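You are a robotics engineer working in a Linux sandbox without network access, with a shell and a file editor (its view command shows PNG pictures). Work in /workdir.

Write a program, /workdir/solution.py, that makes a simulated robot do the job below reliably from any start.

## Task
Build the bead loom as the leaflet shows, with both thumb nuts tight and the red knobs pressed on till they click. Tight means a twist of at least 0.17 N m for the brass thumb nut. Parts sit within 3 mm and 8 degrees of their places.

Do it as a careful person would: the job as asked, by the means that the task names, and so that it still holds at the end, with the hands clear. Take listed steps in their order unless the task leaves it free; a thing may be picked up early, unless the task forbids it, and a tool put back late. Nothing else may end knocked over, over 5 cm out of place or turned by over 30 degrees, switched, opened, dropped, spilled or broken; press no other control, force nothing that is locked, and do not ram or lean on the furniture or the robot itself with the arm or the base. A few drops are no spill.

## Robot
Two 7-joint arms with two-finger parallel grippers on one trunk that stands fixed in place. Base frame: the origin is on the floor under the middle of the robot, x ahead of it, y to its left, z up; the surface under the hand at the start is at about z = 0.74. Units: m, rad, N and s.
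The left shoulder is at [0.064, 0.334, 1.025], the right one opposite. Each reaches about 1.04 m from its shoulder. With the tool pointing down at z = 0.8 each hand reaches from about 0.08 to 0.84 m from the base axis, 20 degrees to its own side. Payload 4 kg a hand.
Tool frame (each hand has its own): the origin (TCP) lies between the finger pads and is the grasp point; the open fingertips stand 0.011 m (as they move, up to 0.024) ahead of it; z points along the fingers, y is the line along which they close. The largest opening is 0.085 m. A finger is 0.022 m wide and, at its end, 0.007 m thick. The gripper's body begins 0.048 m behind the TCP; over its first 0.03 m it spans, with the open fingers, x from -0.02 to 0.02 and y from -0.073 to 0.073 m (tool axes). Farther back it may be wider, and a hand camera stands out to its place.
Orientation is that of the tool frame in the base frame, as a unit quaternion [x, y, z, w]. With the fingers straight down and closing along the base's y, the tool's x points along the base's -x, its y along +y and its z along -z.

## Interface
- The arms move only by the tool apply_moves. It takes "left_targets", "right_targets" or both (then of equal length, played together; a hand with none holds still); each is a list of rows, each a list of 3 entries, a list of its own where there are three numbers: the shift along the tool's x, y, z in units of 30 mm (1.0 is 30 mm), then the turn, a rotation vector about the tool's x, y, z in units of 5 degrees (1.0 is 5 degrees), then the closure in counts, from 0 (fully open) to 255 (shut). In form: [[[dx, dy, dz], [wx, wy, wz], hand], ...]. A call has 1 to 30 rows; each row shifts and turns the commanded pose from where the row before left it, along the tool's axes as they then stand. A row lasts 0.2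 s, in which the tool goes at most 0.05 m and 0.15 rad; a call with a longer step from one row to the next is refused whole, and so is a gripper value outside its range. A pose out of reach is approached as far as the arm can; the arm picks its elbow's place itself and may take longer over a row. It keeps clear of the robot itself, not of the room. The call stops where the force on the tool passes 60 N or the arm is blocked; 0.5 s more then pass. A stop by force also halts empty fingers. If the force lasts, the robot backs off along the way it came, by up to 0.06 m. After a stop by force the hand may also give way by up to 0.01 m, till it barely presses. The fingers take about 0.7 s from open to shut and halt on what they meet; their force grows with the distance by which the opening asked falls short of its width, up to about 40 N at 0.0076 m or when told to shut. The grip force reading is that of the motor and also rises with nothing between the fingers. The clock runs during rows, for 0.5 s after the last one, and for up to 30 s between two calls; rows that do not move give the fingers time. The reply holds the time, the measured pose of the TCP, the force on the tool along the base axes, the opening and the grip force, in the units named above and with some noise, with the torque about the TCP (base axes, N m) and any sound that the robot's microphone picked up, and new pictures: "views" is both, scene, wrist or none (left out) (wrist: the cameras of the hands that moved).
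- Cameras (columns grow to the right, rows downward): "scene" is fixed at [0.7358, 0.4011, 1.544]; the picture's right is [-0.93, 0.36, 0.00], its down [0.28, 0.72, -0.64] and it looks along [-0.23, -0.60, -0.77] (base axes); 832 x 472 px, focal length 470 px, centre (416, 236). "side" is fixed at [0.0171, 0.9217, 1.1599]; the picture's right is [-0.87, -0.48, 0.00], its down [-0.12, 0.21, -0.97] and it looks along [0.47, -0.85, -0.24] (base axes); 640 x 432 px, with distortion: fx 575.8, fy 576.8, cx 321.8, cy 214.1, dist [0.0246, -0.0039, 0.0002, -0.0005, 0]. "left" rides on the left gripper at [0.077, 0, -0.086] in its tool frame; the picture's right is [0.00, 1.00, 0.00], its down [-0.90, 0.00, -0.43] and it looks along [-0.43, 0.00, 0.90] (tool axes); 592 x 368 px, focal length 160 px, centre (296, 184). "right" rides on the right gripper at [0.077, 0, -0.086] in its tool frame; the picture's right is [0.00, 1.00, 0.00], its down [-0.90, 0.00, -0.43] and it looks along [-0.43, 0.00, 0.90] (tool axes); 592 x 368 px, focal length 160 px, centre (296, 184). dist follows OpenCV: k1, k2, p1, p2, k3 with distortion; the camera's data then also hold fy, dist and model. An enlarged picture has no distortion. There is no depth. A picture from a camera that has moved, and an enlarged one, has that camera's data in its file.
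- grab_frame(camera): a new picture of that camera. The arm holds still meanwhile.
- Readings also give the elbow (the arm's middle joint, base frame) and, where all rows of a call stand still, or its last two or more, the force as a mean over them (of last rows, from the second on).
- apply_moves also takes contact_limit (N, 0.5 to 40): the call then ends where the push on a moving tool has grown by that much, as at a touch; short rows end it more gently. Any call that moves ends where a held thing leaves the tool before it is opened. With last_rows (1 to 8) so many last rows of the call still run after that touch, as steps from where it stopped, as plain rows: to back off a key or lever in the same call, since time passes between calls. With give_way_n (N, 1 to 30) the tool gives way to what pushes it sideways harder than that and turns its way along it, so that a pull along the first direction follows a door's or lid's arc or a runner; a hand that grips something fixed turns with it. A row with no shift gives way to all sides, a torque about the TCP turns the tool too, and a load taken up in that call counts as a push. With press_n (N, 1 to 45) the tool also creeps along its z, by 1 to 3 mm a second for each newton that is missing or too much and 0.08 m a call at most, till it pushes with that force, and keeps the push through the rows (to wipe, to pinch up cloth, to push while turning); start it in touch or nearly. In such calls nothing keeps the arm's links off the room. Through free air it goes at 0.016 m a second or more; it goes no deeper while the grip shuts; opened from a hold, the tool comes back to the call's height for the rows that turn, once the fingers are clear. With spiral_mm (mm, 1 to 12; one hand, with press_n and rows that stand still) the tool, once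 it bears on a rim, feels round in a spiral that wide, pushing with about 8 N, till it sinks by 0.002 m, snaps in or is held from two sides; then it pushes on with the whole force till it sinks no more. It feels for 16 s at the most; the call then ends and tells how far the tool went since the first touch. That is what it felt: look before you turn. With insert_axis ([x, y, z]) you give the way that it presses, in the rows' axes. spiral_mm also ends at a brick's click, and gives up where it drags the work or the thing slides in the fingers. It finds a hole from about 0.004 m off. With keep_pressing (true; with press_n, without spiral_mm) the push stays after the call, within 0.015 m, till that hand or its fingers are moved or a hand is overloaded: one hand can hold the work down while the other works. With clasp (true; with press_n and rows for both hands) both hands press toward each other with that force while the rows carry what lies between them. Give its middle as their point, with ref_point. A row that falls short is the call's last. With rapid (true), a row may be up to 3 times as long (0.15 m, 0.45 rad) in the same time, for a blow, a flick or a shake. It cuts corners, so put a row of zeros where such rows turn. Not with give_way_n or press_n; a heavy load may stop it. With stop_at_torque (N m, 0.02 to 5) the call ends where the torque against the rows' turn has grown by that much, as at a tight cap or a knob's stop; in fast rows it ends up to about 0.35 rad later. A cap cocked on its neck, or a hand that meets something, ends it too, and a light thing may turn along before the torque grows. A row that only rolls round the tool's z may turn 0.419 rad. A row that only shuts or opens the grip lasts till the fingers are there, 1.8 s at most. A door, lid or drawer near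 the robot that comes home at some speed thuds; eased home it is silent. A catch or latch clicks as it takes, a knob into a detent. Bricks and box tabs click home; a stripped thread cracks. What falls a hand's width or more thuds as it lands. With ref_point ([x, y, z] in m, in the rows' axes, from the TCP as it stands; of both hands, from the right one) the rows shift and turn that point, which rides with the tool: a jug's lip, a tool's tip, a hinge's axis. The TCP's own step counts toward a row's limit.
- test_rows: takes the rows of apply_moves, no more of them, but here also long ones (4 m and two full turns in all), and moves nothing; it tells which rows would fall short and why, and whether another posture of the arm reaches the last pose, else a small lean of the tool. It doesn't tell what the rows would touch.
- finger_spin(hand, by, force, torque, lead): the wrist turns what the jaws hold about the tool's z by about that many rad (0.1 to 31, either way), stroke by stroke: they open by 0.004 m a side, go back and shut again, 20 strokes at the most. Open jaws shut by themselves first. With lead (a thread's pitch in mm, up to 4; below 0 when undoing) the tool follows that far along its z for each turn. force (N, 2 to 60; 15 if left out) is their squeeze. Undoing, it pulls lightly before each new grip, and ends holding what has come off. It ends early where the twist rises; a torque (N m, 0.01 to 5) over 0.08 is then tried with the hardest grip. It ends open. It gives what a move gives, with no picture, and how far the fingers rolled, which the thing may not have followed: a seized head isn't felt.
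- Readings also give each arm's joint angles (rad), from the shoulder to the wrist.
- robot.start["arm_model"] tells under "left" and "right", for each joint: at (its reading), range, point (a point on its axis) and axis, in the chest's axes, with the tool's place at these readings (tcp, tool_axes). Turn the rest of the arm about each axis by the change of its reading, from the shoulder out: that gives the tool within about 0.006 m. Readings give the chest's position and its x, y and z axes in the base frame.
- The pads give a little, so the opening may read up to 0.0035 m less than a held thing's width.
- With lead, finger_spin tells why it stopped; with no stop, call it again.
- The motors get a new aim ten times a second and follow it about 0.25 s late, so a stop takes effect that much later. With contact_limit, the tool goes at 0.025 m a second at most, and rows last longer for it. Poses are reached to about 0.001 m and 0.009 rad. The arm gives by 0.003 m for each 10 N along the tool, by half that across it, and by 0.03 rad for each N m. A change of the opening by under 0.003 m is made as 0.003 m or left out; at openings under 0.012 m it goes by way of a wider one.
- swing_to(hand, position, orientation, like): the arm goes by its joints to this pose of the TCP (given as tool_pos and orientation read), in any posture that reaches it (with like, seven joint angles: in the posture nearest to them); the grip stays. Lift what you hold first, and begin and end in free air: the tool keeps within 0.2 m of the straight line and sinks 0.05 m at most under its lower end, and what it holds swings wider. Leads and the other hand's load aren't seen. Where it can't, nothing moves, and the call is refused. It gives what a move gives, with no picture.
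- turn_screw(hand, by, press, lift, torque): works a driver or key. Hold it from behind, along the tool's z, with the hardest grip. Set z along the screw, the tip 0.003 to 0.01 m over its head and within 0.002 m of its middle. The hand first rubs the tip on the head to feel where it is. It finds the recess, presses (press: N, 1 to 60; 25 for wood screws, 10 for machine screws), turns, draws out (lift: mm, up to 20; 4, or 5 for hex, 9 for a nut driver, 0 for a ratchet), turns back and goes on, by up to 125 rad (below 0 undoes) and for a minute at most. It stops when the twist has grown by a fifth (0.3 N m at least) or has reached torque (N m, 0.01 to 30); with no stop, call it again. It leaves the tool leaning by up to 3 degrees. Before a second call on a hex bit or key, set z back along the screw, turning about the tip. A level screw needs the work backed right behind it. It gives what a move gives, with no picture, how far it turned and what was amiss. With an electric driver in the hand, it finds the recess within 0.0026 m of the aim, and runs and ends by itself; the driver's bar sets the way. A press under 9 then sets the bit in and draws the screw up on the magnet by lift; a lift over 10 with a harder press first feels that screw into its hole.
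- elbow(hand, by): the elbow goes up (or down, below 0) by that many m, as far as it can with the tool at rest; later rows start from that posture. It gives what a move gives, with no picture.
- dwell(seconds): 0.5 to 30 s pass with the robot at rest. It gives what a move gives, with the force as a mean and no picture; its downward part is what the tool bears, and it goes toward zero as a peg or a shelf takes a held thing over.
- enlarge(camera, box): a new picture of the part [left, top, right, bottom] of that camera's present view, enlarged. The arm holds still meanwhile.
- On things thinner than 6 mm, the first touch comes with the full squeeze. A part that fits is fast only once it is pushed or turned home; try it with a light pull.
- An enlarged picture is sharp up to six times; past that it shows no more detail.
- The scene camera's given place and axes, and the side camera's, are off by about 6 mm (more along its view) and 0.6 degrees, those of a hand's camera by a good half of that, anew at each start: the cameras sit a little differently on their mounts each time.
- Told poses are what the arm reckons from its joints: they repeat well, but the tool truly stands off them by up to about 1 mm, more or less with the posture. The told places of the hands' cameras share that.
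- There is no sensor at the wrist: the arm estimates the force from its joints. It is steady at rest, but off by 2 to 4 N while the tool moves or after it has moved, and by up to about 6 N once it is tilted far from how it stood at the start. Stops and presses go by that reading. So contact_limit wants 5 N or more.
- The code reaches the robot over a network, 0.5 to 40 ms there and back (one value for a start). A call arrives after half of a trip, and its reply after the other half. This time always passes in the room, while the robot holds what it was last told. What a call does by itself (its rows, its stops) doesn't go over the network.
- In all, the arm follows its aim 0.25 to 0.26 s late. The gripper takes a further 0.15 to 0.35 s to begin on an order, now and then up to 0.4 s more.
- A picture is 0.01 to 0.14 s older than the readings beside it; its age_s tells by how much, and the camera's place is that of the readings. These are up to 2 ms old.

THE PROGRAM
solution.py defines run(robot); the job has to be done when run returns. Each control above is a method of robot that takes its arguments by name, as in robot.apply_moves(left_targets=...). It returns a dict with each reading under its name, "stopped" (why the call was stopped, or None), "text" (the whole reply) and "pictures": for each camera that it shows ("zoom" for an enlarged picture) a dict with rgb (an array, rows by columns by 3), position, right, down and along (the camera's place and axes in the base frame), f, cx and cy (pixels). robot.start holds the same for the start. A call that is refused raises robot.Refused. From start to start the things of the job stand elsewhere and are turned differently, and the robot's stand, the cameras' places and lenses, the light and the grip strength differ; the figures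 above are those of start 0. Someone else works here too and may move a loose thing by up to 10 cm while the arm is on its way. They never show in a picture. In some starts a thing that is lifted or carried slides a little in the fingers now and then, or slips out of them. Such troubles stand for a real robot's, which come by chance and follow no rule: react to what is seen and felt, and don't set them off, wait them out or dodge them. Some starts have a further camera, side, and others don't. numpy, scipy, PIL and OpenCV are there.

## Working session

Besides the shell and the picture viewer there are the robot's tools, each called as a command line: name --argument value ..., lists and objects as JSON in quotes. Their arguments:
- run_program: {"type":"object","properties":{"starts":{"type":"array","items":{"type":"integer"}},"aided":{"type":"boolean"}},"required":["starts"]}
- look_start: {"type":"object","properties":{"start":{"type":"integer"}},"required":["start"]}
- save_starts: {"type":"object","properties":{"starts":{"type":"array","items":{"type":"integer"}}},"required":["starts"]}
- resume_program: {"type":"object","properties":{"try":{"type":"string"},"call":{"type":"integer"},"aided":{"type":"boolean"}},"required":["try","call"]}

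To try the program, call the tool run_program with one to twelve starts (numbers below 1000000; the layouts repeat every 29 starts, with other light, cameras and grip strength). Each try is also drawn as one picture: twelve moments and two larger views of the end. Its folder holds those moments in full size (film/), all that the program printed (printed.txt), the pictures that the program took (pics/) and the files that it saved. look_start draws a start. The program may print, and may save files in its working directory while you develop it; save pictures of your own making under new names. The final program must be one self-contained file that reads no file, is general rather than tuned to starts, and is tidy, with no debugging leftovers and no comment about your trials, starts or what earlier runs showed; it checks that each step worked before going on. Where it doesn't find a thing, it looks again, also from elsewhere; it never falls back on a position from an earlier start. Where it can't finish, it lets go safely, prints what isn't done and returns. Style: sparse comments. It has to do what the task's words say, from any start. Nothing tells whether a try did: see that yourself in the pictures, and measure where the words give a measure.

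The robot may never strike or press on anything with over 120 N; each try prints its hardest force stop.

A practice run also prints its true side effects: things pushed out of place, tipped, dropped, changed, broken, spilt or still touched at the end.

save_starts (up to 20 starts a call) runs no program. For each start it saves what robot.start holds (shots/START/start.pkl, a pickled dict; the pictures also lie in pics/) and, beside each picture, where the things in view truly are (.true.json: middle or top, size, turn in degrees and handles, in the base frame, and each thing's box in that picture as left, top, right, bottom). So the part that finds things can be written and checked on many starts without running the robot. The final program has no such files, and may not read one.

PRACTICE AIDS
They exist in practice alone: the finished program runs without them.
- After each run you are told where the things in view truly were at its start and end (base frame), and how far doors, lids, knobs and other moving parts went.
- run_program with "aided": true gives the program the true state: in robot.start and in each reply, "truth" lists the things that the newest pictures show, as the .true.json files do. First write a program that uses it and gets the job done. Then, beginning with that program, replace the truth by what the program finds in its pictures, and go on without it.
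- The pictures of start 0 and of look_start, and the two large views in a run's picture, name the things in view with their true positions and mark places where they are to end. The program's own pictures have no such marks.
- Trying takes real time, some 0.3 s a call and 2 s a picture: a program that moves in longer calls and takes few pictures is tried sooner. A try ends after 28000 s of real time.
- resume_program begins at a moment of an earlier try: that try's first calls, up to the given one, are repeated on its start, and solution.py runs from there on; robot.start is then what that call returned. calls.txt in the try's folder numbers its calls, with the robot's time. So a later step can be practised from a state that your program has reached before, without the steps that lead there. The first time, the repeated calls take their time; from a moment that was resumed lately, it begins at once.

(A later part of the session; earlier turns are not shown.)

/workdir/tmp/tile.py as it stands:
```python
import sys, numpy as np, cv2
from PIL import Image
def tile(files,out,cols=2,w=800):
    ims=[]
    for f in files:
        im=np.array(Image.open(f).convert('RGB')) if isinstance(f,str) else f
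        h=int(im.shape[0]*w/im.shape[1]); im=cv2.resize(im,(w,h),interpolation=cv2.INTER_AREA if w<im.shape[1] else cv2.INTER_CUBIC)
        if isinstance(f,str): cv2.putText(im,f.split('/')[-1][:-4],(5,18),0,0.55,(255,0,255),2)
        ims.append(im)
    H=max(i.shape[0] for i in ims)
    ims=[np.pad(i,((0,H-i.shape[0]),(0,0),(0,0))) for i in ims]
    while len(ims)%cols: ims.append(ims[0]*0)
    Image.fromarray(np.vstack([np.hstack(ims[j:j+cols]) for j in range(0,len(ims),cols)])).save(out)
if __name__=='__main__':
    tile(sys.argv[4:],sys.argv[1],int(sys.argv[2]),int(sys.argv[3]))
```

```bash
cd /workdir && cat src/f_parts.py src/g_job.py
```

```text
# ---------------------------------------------------------------- the kit

BOLT, COMB, ROLLER = (38, -12), (74, 14), (109, -5)
ENDS = (-1, 1)
SLAB = [(260, 56, 0, 12, "wood")]
PIN_HOLES = [(end * x, y, 4.25, 12, "wood") for end in ENDS for x, y in (COMB, ROLLER)]
BOLT_HOLES = [(end * BOLT[0], BOLT[1], 3.75, 12, "wood") for end in ENDS]
BOLTS = Body([(end * BOLT[0], BOLT[1], 2.9, 12, 120.7, "steel") for end in ENDS])
BODIES = {
    "bolted": Body(slabs=SLAB, holes=PIN_HOLES),
    "plain": Body(slabs=SLAB, holes=PIN_HOLES + BOLT_HOLES),
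    "rack": Body(slabs=[(170, 46, 0, 20, "wood")]),
    "spacer": Body([(0, 0, 9, 0.7, 79.3, "wood")]),
    "comb": Body([(0, 0, 4, 1, 11, "wood"), (0, 0, 6.5, 11.5, 89.5, "wood"), (0, 0, 7, 15, 86, "steel"),
                  (0, 0, 4, 90, 100, "wood")]),
    "roller": Body([(0, 0, 4, 1, 11, "wood"), (0, 0, 12, 12, 89, "wood"), (0, 0, 4, 90, 124, "wood")]),
    "nut": Body([(0, 0, 12.3, 0.7, 10.3, "brass")]),
    "disc": Body([(0, 0, 15.7, 0.5, 8.5, "black")]),
    "knob": Body([(0, 0, 13, 0.7, 17.5, "red")]),
}
# Width between the fingers, height, and how far above its foot the fingertips take it.
SIZES = {kind: np.array(size) * MM for kind, size in {
    "bolted": (56, 122, 1.5), "rack": (46, 36, 2), "plain": (56, 12, 1.5), "spacer": (18, 80, 55),
    "comb": (14, 101, 65), "roller": (24, 125, 65), "nut": (25, 11, 2.5), "disc": (32, 9, 1.5),
    "knob": (26, 20, 5)}.items()}
# Where on the bolted side a part belongs, and its foot's height when it first meets its place and when home.
SEATS = {"spacer": (BOLT, 122, 12), "comb": (COMB, 12, 1), "roller": (ROLLER, 12, 1), "plain": ((0, 0), 126, 92),
         "nut": (BOLT, 122, 104), "disc": (ROLLER, 126, 104), "knob": (ROLLER, 126, 113)}
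RACK_PLACES = {"spacer": (0.058, 0, 0.02), "comb": (0, 0, 0.009), "roller": (-0.058, 0, 0.009)}
COLOURS = {"nut": "brass", "disc": "black", "knob": "red"}


def seat(kind, end):
    (x, y), _, home = SEATS[kind]
    return frame(np.array([end * x, y, home]) * MM)


class Thing:
    def __init__(self, kind, pose, rack=None):
        self.kind, self.pose, self.rack = kind, pose, rack
        self.body = BODIES[kind]
        self.width, self.height, self.grip = SIZES[kind]
        self.seat = None

    def corners(self, pose=None):
        length = max([self.width] + [slab[0] for slab in self.body.slabs])
        top = self.body.slabs[0][3] if self.body.slabs else self.height
        box = itertools.product((-length / 2, length / 2), (-self.width / 2, self.width / 2), (0, top))
        return carry(self.pose if pose is None else pose, list(box))

    def footprint(self):
        """Each cell's distance from the thing, seen from above."""
        if self.body.slabs:
            return box_distance(GRID_XY, self.pose[:3, 3], yaw_of(self.pose), *self.body.slabs[0][:2])
        axis = self.pose[:3, 2] * self.height
        return box_distance(GRID_XY, self.pose[:3, 3] + axis / 2, np.arctan2(axis[1], axis[0]),
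                            norm(axis[:2]), 0) - self.width / 2

    def stamp(self, heights):
        def raise_to(mask, z):
            heights[mask] = np.maximum(heights[mask], z - TABLE)

        if self.body.slabs:
            raise_to(self.footprint() < CELL / 2, self.corners()[:, 2].max())
        extra = {"bolted": BOLTS.cylinders, "rack": [(0.058, 0, 0.003, 0.02, 0.036, "")]}.get(self.kind, [])
        for x, y, r, z0, z1, _ in self.body.cylinders + extra:
            slant = np.sin(tilt_of(self.pose))
            for z in np.linspace(z0, z1, 2 + int(slant * (z1 - z0) / r)):
                p = carry(self.pose, (x, y, z))
                raise_to(norm(GRID_XY - p[:2], axis=-1) < r + CELL / 2, p[2] + r * slant + MM)


def hand_points(width):
    """Points that fill the hand's blocks, in the tool frame."""
    points = []
    for block in hand_blocks(width):
        corners = block.reshape(2, 2, 2, 3)
        pitch = 0.005 if block[0, 2] > -0.05 else 0.012
        mixes = [np.linspace((1, 0), (0, 1), 2 + int(norm(np.diff(corners, axis=k), axis=-1).max() / pitch))
                 for k in range(3)]
        points.append(np.einsum("ai,bj,ck,ijkd->abcd", *mixes, corners).reshape(-1, 3))
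    return np.concatenate(points)


class Relief:
    """Tells how much room the hand has beside what stands on the table."""
    GAPS = (0.0025, 0.005, 0.01, 0.015, 0.025)

    def __init__(self, heights):
        self.grown = [cv2.dilate(heights, cv2.getStructuringElement(
            cv2.MORPH_ELLIPSE, (2 * round(gap / CELL) + 1,) * 2)) for gap in self.GAPS]

    def room(self, P):
        at, room = cell(P), 0.0
        for gap, heights in zip(self.GAPS, self.grown):
            below = heights[at]
            if ((below > 0) & (P[:, 2] - TABLE < below + gap / 2)).any():
                break
            room = gap
        return room


# ---------------------------------------------------------------- the job

ON_TABLE = (5, 5, 0.15, 0.3, 0.3, 30)
HEADINGS = np.radians(np.arange(0, 360, 10))
OVER_ALL = TABLE + 0.155


class Builder:
    def __init__(self, robot):
        self.left, self.right = Arm(robot, "left"), Arm(robot, "right")
        self.things, self.loom = [], None
        self.scenery = np.zeros(GRID, np.float32)
        self.held = self.in_hand = None

    # -- what is where

    def loose(self, kind):
        return [t for t in self.things if t.kind == kind and t.seat is None]

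    def heights(self, but=()):
        heights = self.scenery.copy()
        for thing in self.things:
            if thing is not self.held and thing not in but:
                thing.stamp(heights)
        return heights

    def screens(self, arm, thing):
        near = [(t.body, arm.pose @ self.in_hand if t is self.held else t.pose)
                for t in self.things if t is not thing]
        return near + ([(BOLTS, self.loom.pose)] if self.loom else [])

    def scan(self):
        arm, shots = self.right, []
        for i, y in enumerate(np.linspace(-0.72, 0.09, 14)):
            side = y - arm.shoulder[1]
            x = (0.47, 0.57)[i % 2] - 0.25 * max(0, abs(side) - 0.25)
            arm.go(frame((x, y, TABLE + 0.29), attitude(np.pi / 2 + 0.6 * min(0, side))), rest=1)
            shots.append(arm.glance())
        return Survey(shots)

    def read_side(self, pose):
        """Looks at a loom side closely and tells which one it is and how it lies."""
        arm = self.right
        self.hover_over(pose, TABLE + 0.24)
        shots = [arm.look(Thing("plain", pose).corners(), 0.02)]
        blank = Body(slabs=SLAB)
        pose = search(blank, pose, shots, sweep(span(12, 1.5), span(12, 1.5), span(12, 6), yaw=span(45, 15)))
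        pose, share, _ = fit(blank, pose, shots, (5, 5, 8, 1, 1, 30))

        def darkness(at, holes):
            spots = carry(at, np.array([(x, y, z) for x, y, _, z, _ in holes]) * MM)
            return ramp(shots[0].colours(shots[0].project(spots))[:, 0] / arm.white[0], 0.7, 0.5)

        pose = max((pose, pose @ flat(0, 0, 0, np.pi)), key=lambda at: darkness(at, PIN_HOLES).sum())
        if share < 0.5 or darkness(pose, PIN_HOLES).sum() < 1.5:
            return None
        drilled = fit(Body(holes=BOLT_HOLES), pose, shots, (0.5,) * 6, reaches=(3, 2))[1] > 0.6
        plain = drilled and darkness(pose, BOLT_HOLES).min() > 0.3
        return Thing("plain" if plain else "bolted", flat(*pose[:2, 3], TABLE, yaw_of(pose)))

    def calibrate(self, side):
        arm, traces = self.right, []
        middle = side.pose[:3, 3]
        screens = [(BOLTS, side.pose)] * (side.kind == "bolted")
        for swing, lean, x, y, z in ((1.6, 0, 0.04, 0.04, 0.21), (0.8, 0.35, -0.06, 0, 0.2), (0, 0, 0, -0.06, 0.19),
                                     (-0.8, -0.2, -0.02, 0.03, 0.22), (-1.6, 0, -0.05, 0, 0.19)):
            heading = arm.bearing(middle) + swing
            back = (0.03 + 0.2 * lean) * attitude(heading)[:, 0]
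            self.travel(arm, frame(middle + (x, y, z) - back, attitude(heading, lean)))
            shots = [arm.look(carry(side.pose, [(end * x, y, 0.012) for x in (0.04, 0.13) for y in (-0.028, 0.028)]))
                     for end in ENDS]
            pose = search(side.body, side.pose, shots,
                          sweep(span(15, 1.5), span(15, 1.5), span(15, 3), yaw=span(20, 20)), screens)
            pose = search(side.body, pose, shots,
                          sweep(span(1.5, 0.5), span(1.5, 0.5), span(3, 1), yaw=span(14, 7)), screens)
            pose, share, found = fit(side.body, pose, shots, (2, 2, 2, 2, 2, 10), screens, (8, 4, 2))
            if share < 0.55:
                raise Trouble("the loom side is not where it was seen")
            for trace in found:
                trace.own = pose
            traces += found
        side.pose, error = fit_mount(arm, side.pose, traces)
        if error > 2:
            arm.mount = np.eye(4)
            raise Trouble("the views of the loom side disagree")
        arm.calibrated = True

    def take_stock(self):
        arm = self.right
        survey = self.scan()
        arm.white = np.median(survey.whites, 0)
        self.things = []
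        self.scenery = survey.heights()
        for _, pose in survey.bars("pine", 0.26, 0.056, 0.012)[:2]:
            side = self.read_side(pose)
            if side:
                self.things.append(side)
        self.loom = self.loose("bolted")[0]
        self.calibrate(self.loom)
        for _, pose in survey.bars("oak", 0.17, 0.046, 0.02)[:2]:
            oak = survey.mosaic("oak", 0.07)
            pose = max((pose, pose @ flat(0, 0, 0, np.pi)), key=lambda at: oak[cell(carry(at, RACK_PLACES["spacer"]))])
            rack = Thing("rack", pose)
            self.things += [rack] + [Thing(kind, pose @ frame(p), rack) for kind, p in RACK_PLACES.items()]
        for kind, colour in COLOURS.items():
            for _, pose in survey.rounds(colour, SIZES[kind][0] / 2, SIZES[kind][1])[:2]:
                self.things.append(Thing(kind, pose))
        self.scenery = ndimage.grey_closing(survey.heights(), 9)
        for thing in self.things:
            self.scenery[thing.footprint() < 0.025] = 0
        self.bare = survey.mosaic("table", 0) > 0.8

    # -- getting about

    def travel(self, arm, goal):
        """Moves to a pose over the work, high enough to pass over everything."""
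        points = hand_points(arm.width)
        if self.held:
            corners = self.held.corners(self.in_hand)
            points = np.concatenate([points] + [np.linspace(corners[i], corners[i + 4], 20) for i in range(4)])
        relief = Relief(self.heights())
        start = frame(arm.aim[:3, 3], arm.aim[:3, :3])
        for height in min(start[2, 3], goal[2, 3]) + np.arange(0, 0.4, 0.02):
            a, b = (shifted(T, UP * max(0, height - T[2, 3])) for T in (start, goal))
            if height > TABLE + 0.3 or all(relief.room(carry(T, points)) >= 0.015 for T in arm.line(a, b, 0.02)):
                break
        way = arm.line(start, a) + arm.line(a, b) + arm.line(b, goal)
        if not arm.follow(way, rest=2):
            raise Trouble(f"stopped on the way: {arm.stopped}")

    def hover_over(self, pose, height):
        """Puts the right camera over a pose, with the picture's width along its x."""
        arm = self.right
        options = [frame((*pose[:2, 3], height), attitude(yaw_of(pose) + end * np.pi / 2)) @ frame((-0.04, 0, 0))
                   for end in ENDS]
        self.travel(arm, min(options, key=arm.twist))

    def park(self, arm):
        p = np.array([0.33, 1.55 * arm.shoulder[1], TABLE + 0.34])
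        arm.lift(max(0, TABLE + 0.3 - arm.at[2]), 0.04)
        arm.go(frame(p, attitude(arm.bearing(p))))

    # -- picking up

    def grasp_pose(self, thing, heading, lean=0.0, roll=0.0):
        R, tip = attitude(heading, lean, roll), fingertip(thing.width)
        foot = thing.pose[:3, 3]
        if thing.kind in RACK_PLACES:
            return frame(carry(thing.pose, UP * (thing.grip + 0.012)) - R[:, 2] * (tip - 0.012), R)
        offset = R @ (-np.clip(0.015 * lean, -0.006, 0.006), 0, tip)
        lowest = min((R @ (x, y, tip))[2] for x in (-0.011, 0.011) for y in (-thing.width / 2, thing.width / 2))
        return frame((*(foot - offset)[:2], foot[2] + thing.grip - lowest), R)

    def best_grasp(self, arm, thing, slants):
        """The grasp with the most room and the least slant: (cost, heading, lean, roll), or None."""
        relief, points = Relief(self.heights([thing])), hand_points(thing.width + 0.016)
        headings = yaw_of(thing.pose) + np.array([0, np.pi]) if thing.body.slabs else HEADINGS
        options = []
        for heading, (lean, roll) in itertools.product(headings, slants):
            T = self.grasp_pose(thing, heading, lean, roll)
            if arm.reaches(T) and arm.reaches(shifted(T, UP * 0.025)):
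                room = relief.room(carry(T, points))
                if room:
                    cost = 0.02 / room + 5 * abs(lean) + 20 * abs(roll) + 0.15 * arm.twist(T) ** 2
                    options.append((cost, heading, lean, roll))
        return min(options, default=None)

    def inspect(self, arm, thing, reach):
        """Measures a loose thing from where the hand is; False if it isn't about where it was."""
        shots, screens = [arm.look(thing.corners(), reach * MM + 0.005)], self.screens(arm, thing)
        yaws = span(4 * reach, 10) if thing.body.slabs else (0,)
        pose = search(thing.body, thing.pose, shots, sweep(span(reach, 0.7), span(reach, 0.7), yaw=yaws), screens)
        spread = ON_TABLE if thing.body.slabs else ON_TABLE[:5] + (0.01,)
        pose, share, _ = fit(thing.body, pose, shots, spread, screens)
        if share > 0.5:
            thing.pose = pose
        return share > 0.5

    def pick(self, arm, thing, grasp):
        def pose():
            heading = grasp[1]
            if thing.body.slabs:
                heading += wrap(2 * (yaw_of(thing.pose) - heading)) / 2
            return self.grasp_pose(thing, heading, *grasp[2:])

        arm.jaws(OPEN)
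        clear = thing.height - thing.grip + 0.012
        self.travel(arm, shifted(pose(), UP * max(clear + 0.02, OVER_ALL + 0.02 - pose()[2, 3])))
        if arm.calibrated and not self.inspect(arm, thing, 10):
            raise Trouble("not there")
        arm.jaws(thing.width + 0.016)
        arm.go(shifted(pose(), UP * clear), 0.03, rest=2)
        if arm.calibrated and not self.inspect(arm, thing, 3):
            raise Trouble("not there")
        arm.go(shifted(pose(), UP * clear))
        if not arm.go(pose(), 0.005, contact_limit=10):
            raise Trouble("touched")
        arm.settle(pose(), np.zeros((1, 3)), 0.5 * MM)
        arm.jaws(0)
        if abs(arm.width - thing.width) > 0.005:
            raise Trouble("missed")
        self.held, self.in_hand = thing, inv(arm.pose) @ thing.pose
        arm.lift(0.025, 0.005)

    # -- putting together

    def measure_held(self):
        arm, thing = self.right, self.held
        pose = arm.pose @ self.in_hand
        if not thing.body.slabs:
            pose = pose @ flat(0, 0, 0, yaw_of(inv(pose) @ arm.pose @ flat(0, 0, 0, -np.pi / 2)) - np.pi / 2)
        shots = [arm.look(thing.corners(pose), 0.008)]
        pose = search(thing.body, pose, shots, sweep(span(1.5, 0.3), span(1.5, 0.3)))
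        spread = (2, 2, 1, 5, 10, 10) if thing.body.slabs else (1, 1, 0.1, 3, 0.5, 0.01)
        pose, share, _ = fit(thing.body, pose, shots, spread)
        self.in_hand = inv(arm.pose) @ pose

    def measure_loom(self, place):
        arm, loom = self.right, self.loom
        x = np.clip(place[0, 3], -0.08, 0.08)
        ends = [(x - 0.055, x + 0.055)] if abs(x) > 0.05 else [(-0.13, -0.03), (0.03, 0.13)]
        shots = [arm.look(carry(loom.pose, list(itertools.product(xs, (-0.028, 0.028), (0.012,)))), 0.008)
                 for xs in ends]
        screens = self.screens(arm, loom)
        pose = search(loom.body, loom.pose, shots, sweep(span(4, 0.7), span(4, 0.7), yaw=span(20, 10)), screens)
        pose, share, _ = fit(loom.body, pose, shots, (5, 5, 0.5, 0.2, 0.2, 30), screens)
        if share < 0.5:
            raise Trouble("loom not there")
        loom.pose = flat(*pose[:3, 3], yaw_of(pose))
        for thing in self.things:
            if thing.seat is not None:
                thing.pose = loom.pose @ thing.seat

    def placing(self, place):
        """The held part's seat on the loom, turned so that the hand has the most room there."""
        arm, thing = self.right, self.held
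        heights = self.heights()
        heights[heights < place[2, 3] + 0.002] = 0
        relief, points = Relief(heights), hand_points(thing.width + 0.012)
        options = []
        for yaw in (0,) if thing.body.slabs else HEADINGS:
            T = self.loom.pose @ place @ flat(0, 0, 0, yaw) @ inv(self.in_hand)
            if arm.reaches(T) and arm.reaches(shifted(T, UP * (SEATS[thing.kind][1] * MM + 0.01 - place[2, 3]))):
                options.append((0.02 / (relief.room(carry(T, points)) + 1e-4) + 0.1 * arm.twist(T) ** 2
                                + 0.2 * norm(turn_of(T[:3, :3] @ arm.pose[:3, :3].T)), yaw))
        return place @ flat(0, 0, 0, min(options)[1])

    def line_up(self, place):
        """Brings the held part's foot just over its place."""
        arm, thing = self.right, self.held
        above = UP * (SEATS[thing.kind][1] * MM + 0.005 - place[2, 3])

        def goal():
            return shifted(self.loom.pose @ place, above) @ inv(self.in_hand)

        high = UP * (OVER_ALL - TABLE - place[2, 3] - above[2])
        aside = goal()[:3, 1] * 0.075 if thing.body.slabs else goal()[:3, 0] * -0.05
        self.travel(arm, shifted(goal(), high + aside * (1, 1, 0)))
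        self.measure_loom(place)
        arm.go(shifted(goal(), high))
        arm.go(goal(), 0.02, rest=2)
        self.measure_held()
        tips = [(end * 0.109, 0, 0) for end in ENDS] if thing.body.slabs else [(0, 0, 0)]
        arm.settle(goal(), carry(self.in_hand, tips))

    def standoff(self, place):
        return (inv(self.loom.pose @ place) @ self.right.pose @ self.in_hand)[2, 3]

    def let_go(self, arm, place=None):
        thing = self.held
        thing.pose, thing.seat = arm.pose @ self.in_hand, place
        if place is not None:
            thing.pose = self.loom.pose @ place
        self.held = None
        arm.jaws(thing.width + 0.012)
        arm.lift(max(thing.height - thing.grip, 0.03) + 0.02, 0.012)

    def slide_home(self, place):
        arm = self.right
        arm.lift(-0.01, 1.2 * MM, contact_limit=8)
        if not arm.stopped and self.standoff(place) > 0.02:
            arm.lift(0.012 - self.standoff(place), 0.005, contact_limit=10)
        if not arm.stopped:
            arm.lift(-self.standoff(place) - 0.001, 1.2 * MM, contact_limit=10)
        if self.standoff(place) > 0.002:
            raise Trouble("stuck")

    def fetch(self, kind, end):
        arm = self.right
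        leans = [(a, 0) for a in span(0.5, 0.125)] if kind in RACK_PLACES else [(0, 0)]
        options = [(self.best_grasp(arm, t, leans), t) for t in self.loose(kind)]
        grasp, thing = min((o for o in options if o[0]), key=lambda o: o[0])
        self.pick(arm, thing, grasp)

    def put_on(self, kind, end):
        self.fetch(kind, end)
        place = self.placing(seat(kind, end))
        self.line_up(place)
        self.slide_home(place)
        self.let_go(self.right, place)

    def prepare(self):
        self.park(self.left)
        self.take_stock()

    def build(self):
        self.prepare()
        for kind in ("spacer", "comb", "roller"):
            for end in ENDS:
                self.put_on(kind, end)
        self.put_on("plain", 1)


def run(robot):
    Builder(robot).build()
```

```bash
cd /workdir && cat dev/harness.py mk.sh tmp/load.py; ls runs runs/009_start23 | head -120
```

```text
# ================= DEV HARNESS
import pickle, time, traceback, functools
np.set_printoptions(suppress=True, linewidth=200, precision=2)
_LOG = open('log.txt', 'w'); _N = [0]; _D = [0]; _T0 = time.time(); _IND = [0]; _SUM = []
def log(*a):
    print(f'[{_N[0]}]' + ' ' * _IND[0], *a, file=_LOG, flush=True)
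def ps(T):
    return f'{(T[:3,3]*1000).round(1)} yaw {np.degrees(yaw_of(T)):.1f} ax {(T[:2,2]*1000).round(0)}'
class _Rob:
    def __init__(s, r): s._r = r; s.start = r.start; s.Refused = r.Refused; s.truth = []
    def __getattr__(s, k):
        if k.startswith('_'): raise AttributeError(k)
        def f(**kw):
            _N[0] += 1
            r = getattr(s._r, k)(**kw)
            if r.get('truth'): s.truth = r['truth']
            if k not in ('enlarge', 'grab_frame'):
                side = 'left' if 'left_targets' in kw else 'right'
                ex = [l for l in r['text'].split('\n') if not l.startswith(('left_', 'right_', 'chest', 'time'))]
                opt = {a: b for a, b in kw.items() if 'targets' not in a}
                if ex or opt or r['stopped']:
                    log('  >', k, opt, ex, 't', r.get('time'), r.get(side + '_tool_pos'), 'F', r.get(side + '_wrist_force'), 'T', r.get(side + '_ft_torque'), 'w', r.get(side + '_grip_width'))
            return r
        return f
_fit = fit
def fit(body, pose, shots, spread, screens=(), reaches=(6, 3, 2)):
    out = _fit(body, pose, shots, spread, screens, reaches)
    name = next((k for k, b in BODIES.items() if b is body), 'x')
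    d = inv(pose) @ out[0]
    log('fit', name, f'#{_D[0]} share {out[1]:.2f} n', sum(len(t.P) for t in out[2]), ps(out[0]), 'd', d[:3, 3] * 1000, (turn_of(d[:3, :3]) * 1000).round(0))
    ims = []
    for s in shots:
        im = cv2.resize(s.rgb.astype(np.uint8), None, fx=2, fy=2, interpolation=cv2.INTER_CUBIC)
        for t in out[2]:
            if t.shot is s:
                for u, m, w in zip(s.project(carry(out[0], t.P)), t.miss(out[0]), t.weight):
                    cv2.circle(im, tuple(int(v) for v in (u + .5) * 2), 1, (0, 255, 0) if abs(m) < 1 and w > .45 else (255, 0, 255), -1)
        ims.append(im)
    cv2.imwrite(f'dbg_{_D[0]:03d}_{name}_c{_N[0]}.jpg', np.vstack(ims)[..., ::-1], [1, 80]); _D[0] += 1
    return out
def _short(a):
    if isinstance(a, Thing): return a.kind + str((a.pose[:3, 3] * 1000).round(0))
    if isinstance(a, Arm): return a.side
    if isinstance(a, np.ndarray): return ps(a) if a.shape == (4, 4) else '..'
    if isinstance(a, (tuple, list)): return '(' + ','.join(_short(x) for x in a[:6]) + ')'
    if isinstance(a, float): return f'{a:.4g}'
    return str(a)[:30]
def _wrap(cls, name):
    f = getattr(cls, name)
    def g(self, *a, **k):
        log(name, *[_short(x) for x in a]); _IND[0] += 1
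        try:
            r = f(self, *a, **k)
        except Trouble as e:
            if not hasattr(e, 'seen'):
                e.seen = 1; log('!!!', type(e).__name__, e); _SUM.append(f'{_N[0]}:{name}:{str(e)[:60]}')
            raise
        finally: _IND[0] -= 1
        if name == 'settle':
            log(' miss', ((carry(a[0], a[1]) - carry(self.pose, a[1])) * 1000).round(2).tolist(), 'rot', (turn_of(a[0][:3, :3] @ self.pose[:3, :3].T) * 1000).round(0), 'F', self.force)
        elif name in ('measure_held', 'pick') and self.held:
            log(' in_hand', ps(self.in_hand), 'w', self.right.width)
        elif name == 'calibrate':
            log(' mount', self.right.mount[:3, 3] * 1000, turn_of(self.right.mount[:3, :3]) * 1000)
        elif r is not None: log(' ->', _short(r))
        if name == 'take_stock':
            for t in self.things: log('   ', t.kind, ps(t.pose))
        if name in ('prepare', 'put_on', 'line_up'): _save(self, name)
        return r
    setattr(cls, name, g)
def _save(b, name):
    th = b.things
    ix = lambda t: th.index(t) if t in th else None
    st = {k: v for k, v in vars(b).items() if not isinstance(v, (Arm, Thing)) and k != 'things'}
    st['scenery'] = st['scenery'].astype(np.float16)
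    import gzip
    pickle.dump(dict(st=st, things=[{k: (ix(v) if k == 'rack' else v) for k, v in vars(t).items() if k != 'body'} for t in th], loom=ix(b.loom), held=ix(b.held),
        arms={a.side: {k: v for k, v in vars(a).items() if k != 'robot'} for a in (b.left, b.right)}), gzip.open(f'state_{_N[0]:04d}_{name}.pkl', 'wb'))
def restore(robot, path):
    import gzip
    d = pickle.load(gzip.open(path)); b = Builder.__new__(Builder); vars(b).update(d['st']); b.scenery = b.scenery.astype(np.float32)
    b.things = [Thing(t['kind'], t['pose']) for t in d['things']]
    for t, s in zip(b.things, d['things']):
        vars(t).update(s); t.rack = None if s['rack'] is None else b.things[s['rack']]
        t.width, t.height, t.grip = SIZES[t.kind]
    b.loom = b.things[d['loom']]; b.held = None if d['held'] is None else b.things[d['held']]
    for k, v in d['arms'].items():
        a = Arm.__new__(Arm); vars(a).update(v); a.robot = robot; setattr(b, k, a)
    _N[0] = int(path.split('state_')[1][:4])
    return b
for _n, _f in list(vars(Builder).items()):
    if callable(_f) and not isinstance(_f, staticmethod) and _n not in ('__init__', 'loose', 'heights', 'screens', 'grasp_pose', 'build', 'standoff', 'travel', 'mounted', 'check_hold', 'move'): _wrap(Builder, _n)
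_wrap(Arm, 'settle')
_run = run
def main(robot): _run(robot)
def run(robot):
    try: main(_Rob(robot))
    except Exception: log(traceback.format_exc()); print(traceback.format_exc()[-400:])
    print('real', round(time.time() - _T0), 's;', _SUM)
#!/bin/bash
cd /workdir
cat src/[a-y]_*.py > solution.py
if [ "$1" != final ]; then cat dev/harness.py $1 >> solution.py; fi
python3 -m py_compile solution.py
import glob,pickle,sys,time
sys.path.append('/workdir/tmp')
from tile import tile
for f in sorted(glob.glob('/workdir/src/[a-y]_*.py')): exec(compile(open(f).read(),f,'exec'))
np.set_printoptions(suppress=True,linewidth=200,precision=3)
class FA:
    def __init__(s): s.mount=np.eye(4);s.calibrated=False;s.width=0.0852;s.white=np.ones(3)
def loadsv(f):
    V,T,C=pickle.load(open(f,'rb'));a=FA();S=[];Z=[]
    for p,R,q,c in V: a.pose=frame(p,R);S.append(Shot(c,a))
    for p,R,q,c,zs in C: a.pose=frame(p,R);Z.append([Shot(z,a) for z in zs])
    return a,S,T,Z
runs:
003_start0
004_start0
005_start0
006_start0
007_start4
008_start18
008_start26
008_start4
008_start49
008_start53
008_start6
009_start23

runs/009_start23:
calls.txt
dbg_000_x_c33.jpg
dbg_001_x_c33.jpg
dbg_002_x_c35.jpg
dbg_003_x_c35.jpg
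dbg_004_bolted_c38.jpg
dbg_005_bolted_c41.jpg
dbg_006_bolted_c44.jpg
dbg_007_bolted_c47.jpg
dbg_008_bolted_c50.jpg
dbg_009_spacer_c53.jpg
dbg_010_spacer_c56.jpg
dbg_011_bolted_c64.jpg
dbg_012_spacer_c67.jpg
dbg_013_spacer_c78.jpg
dbg_014_spacer_c81.jpg
dbg_015_bolted_c90.jpg
dbg_016_spacer_c93.jpg
dbg_017_comb_c102.jpg
dbg_018_comb_c105.jpg
dbg_019_bolted_c112.jpg
dbg_020_comb_c115.jpg
film
film.png
log.txt
pics
printed.txt
solution.py
state_0050_prepare.pkl
state_0070_line_up.pkl
state_0075_put_on.pkl
state_0094_line_up.pkl
state_0099_put_on.pkl
state_0120_line_up.pkl
```

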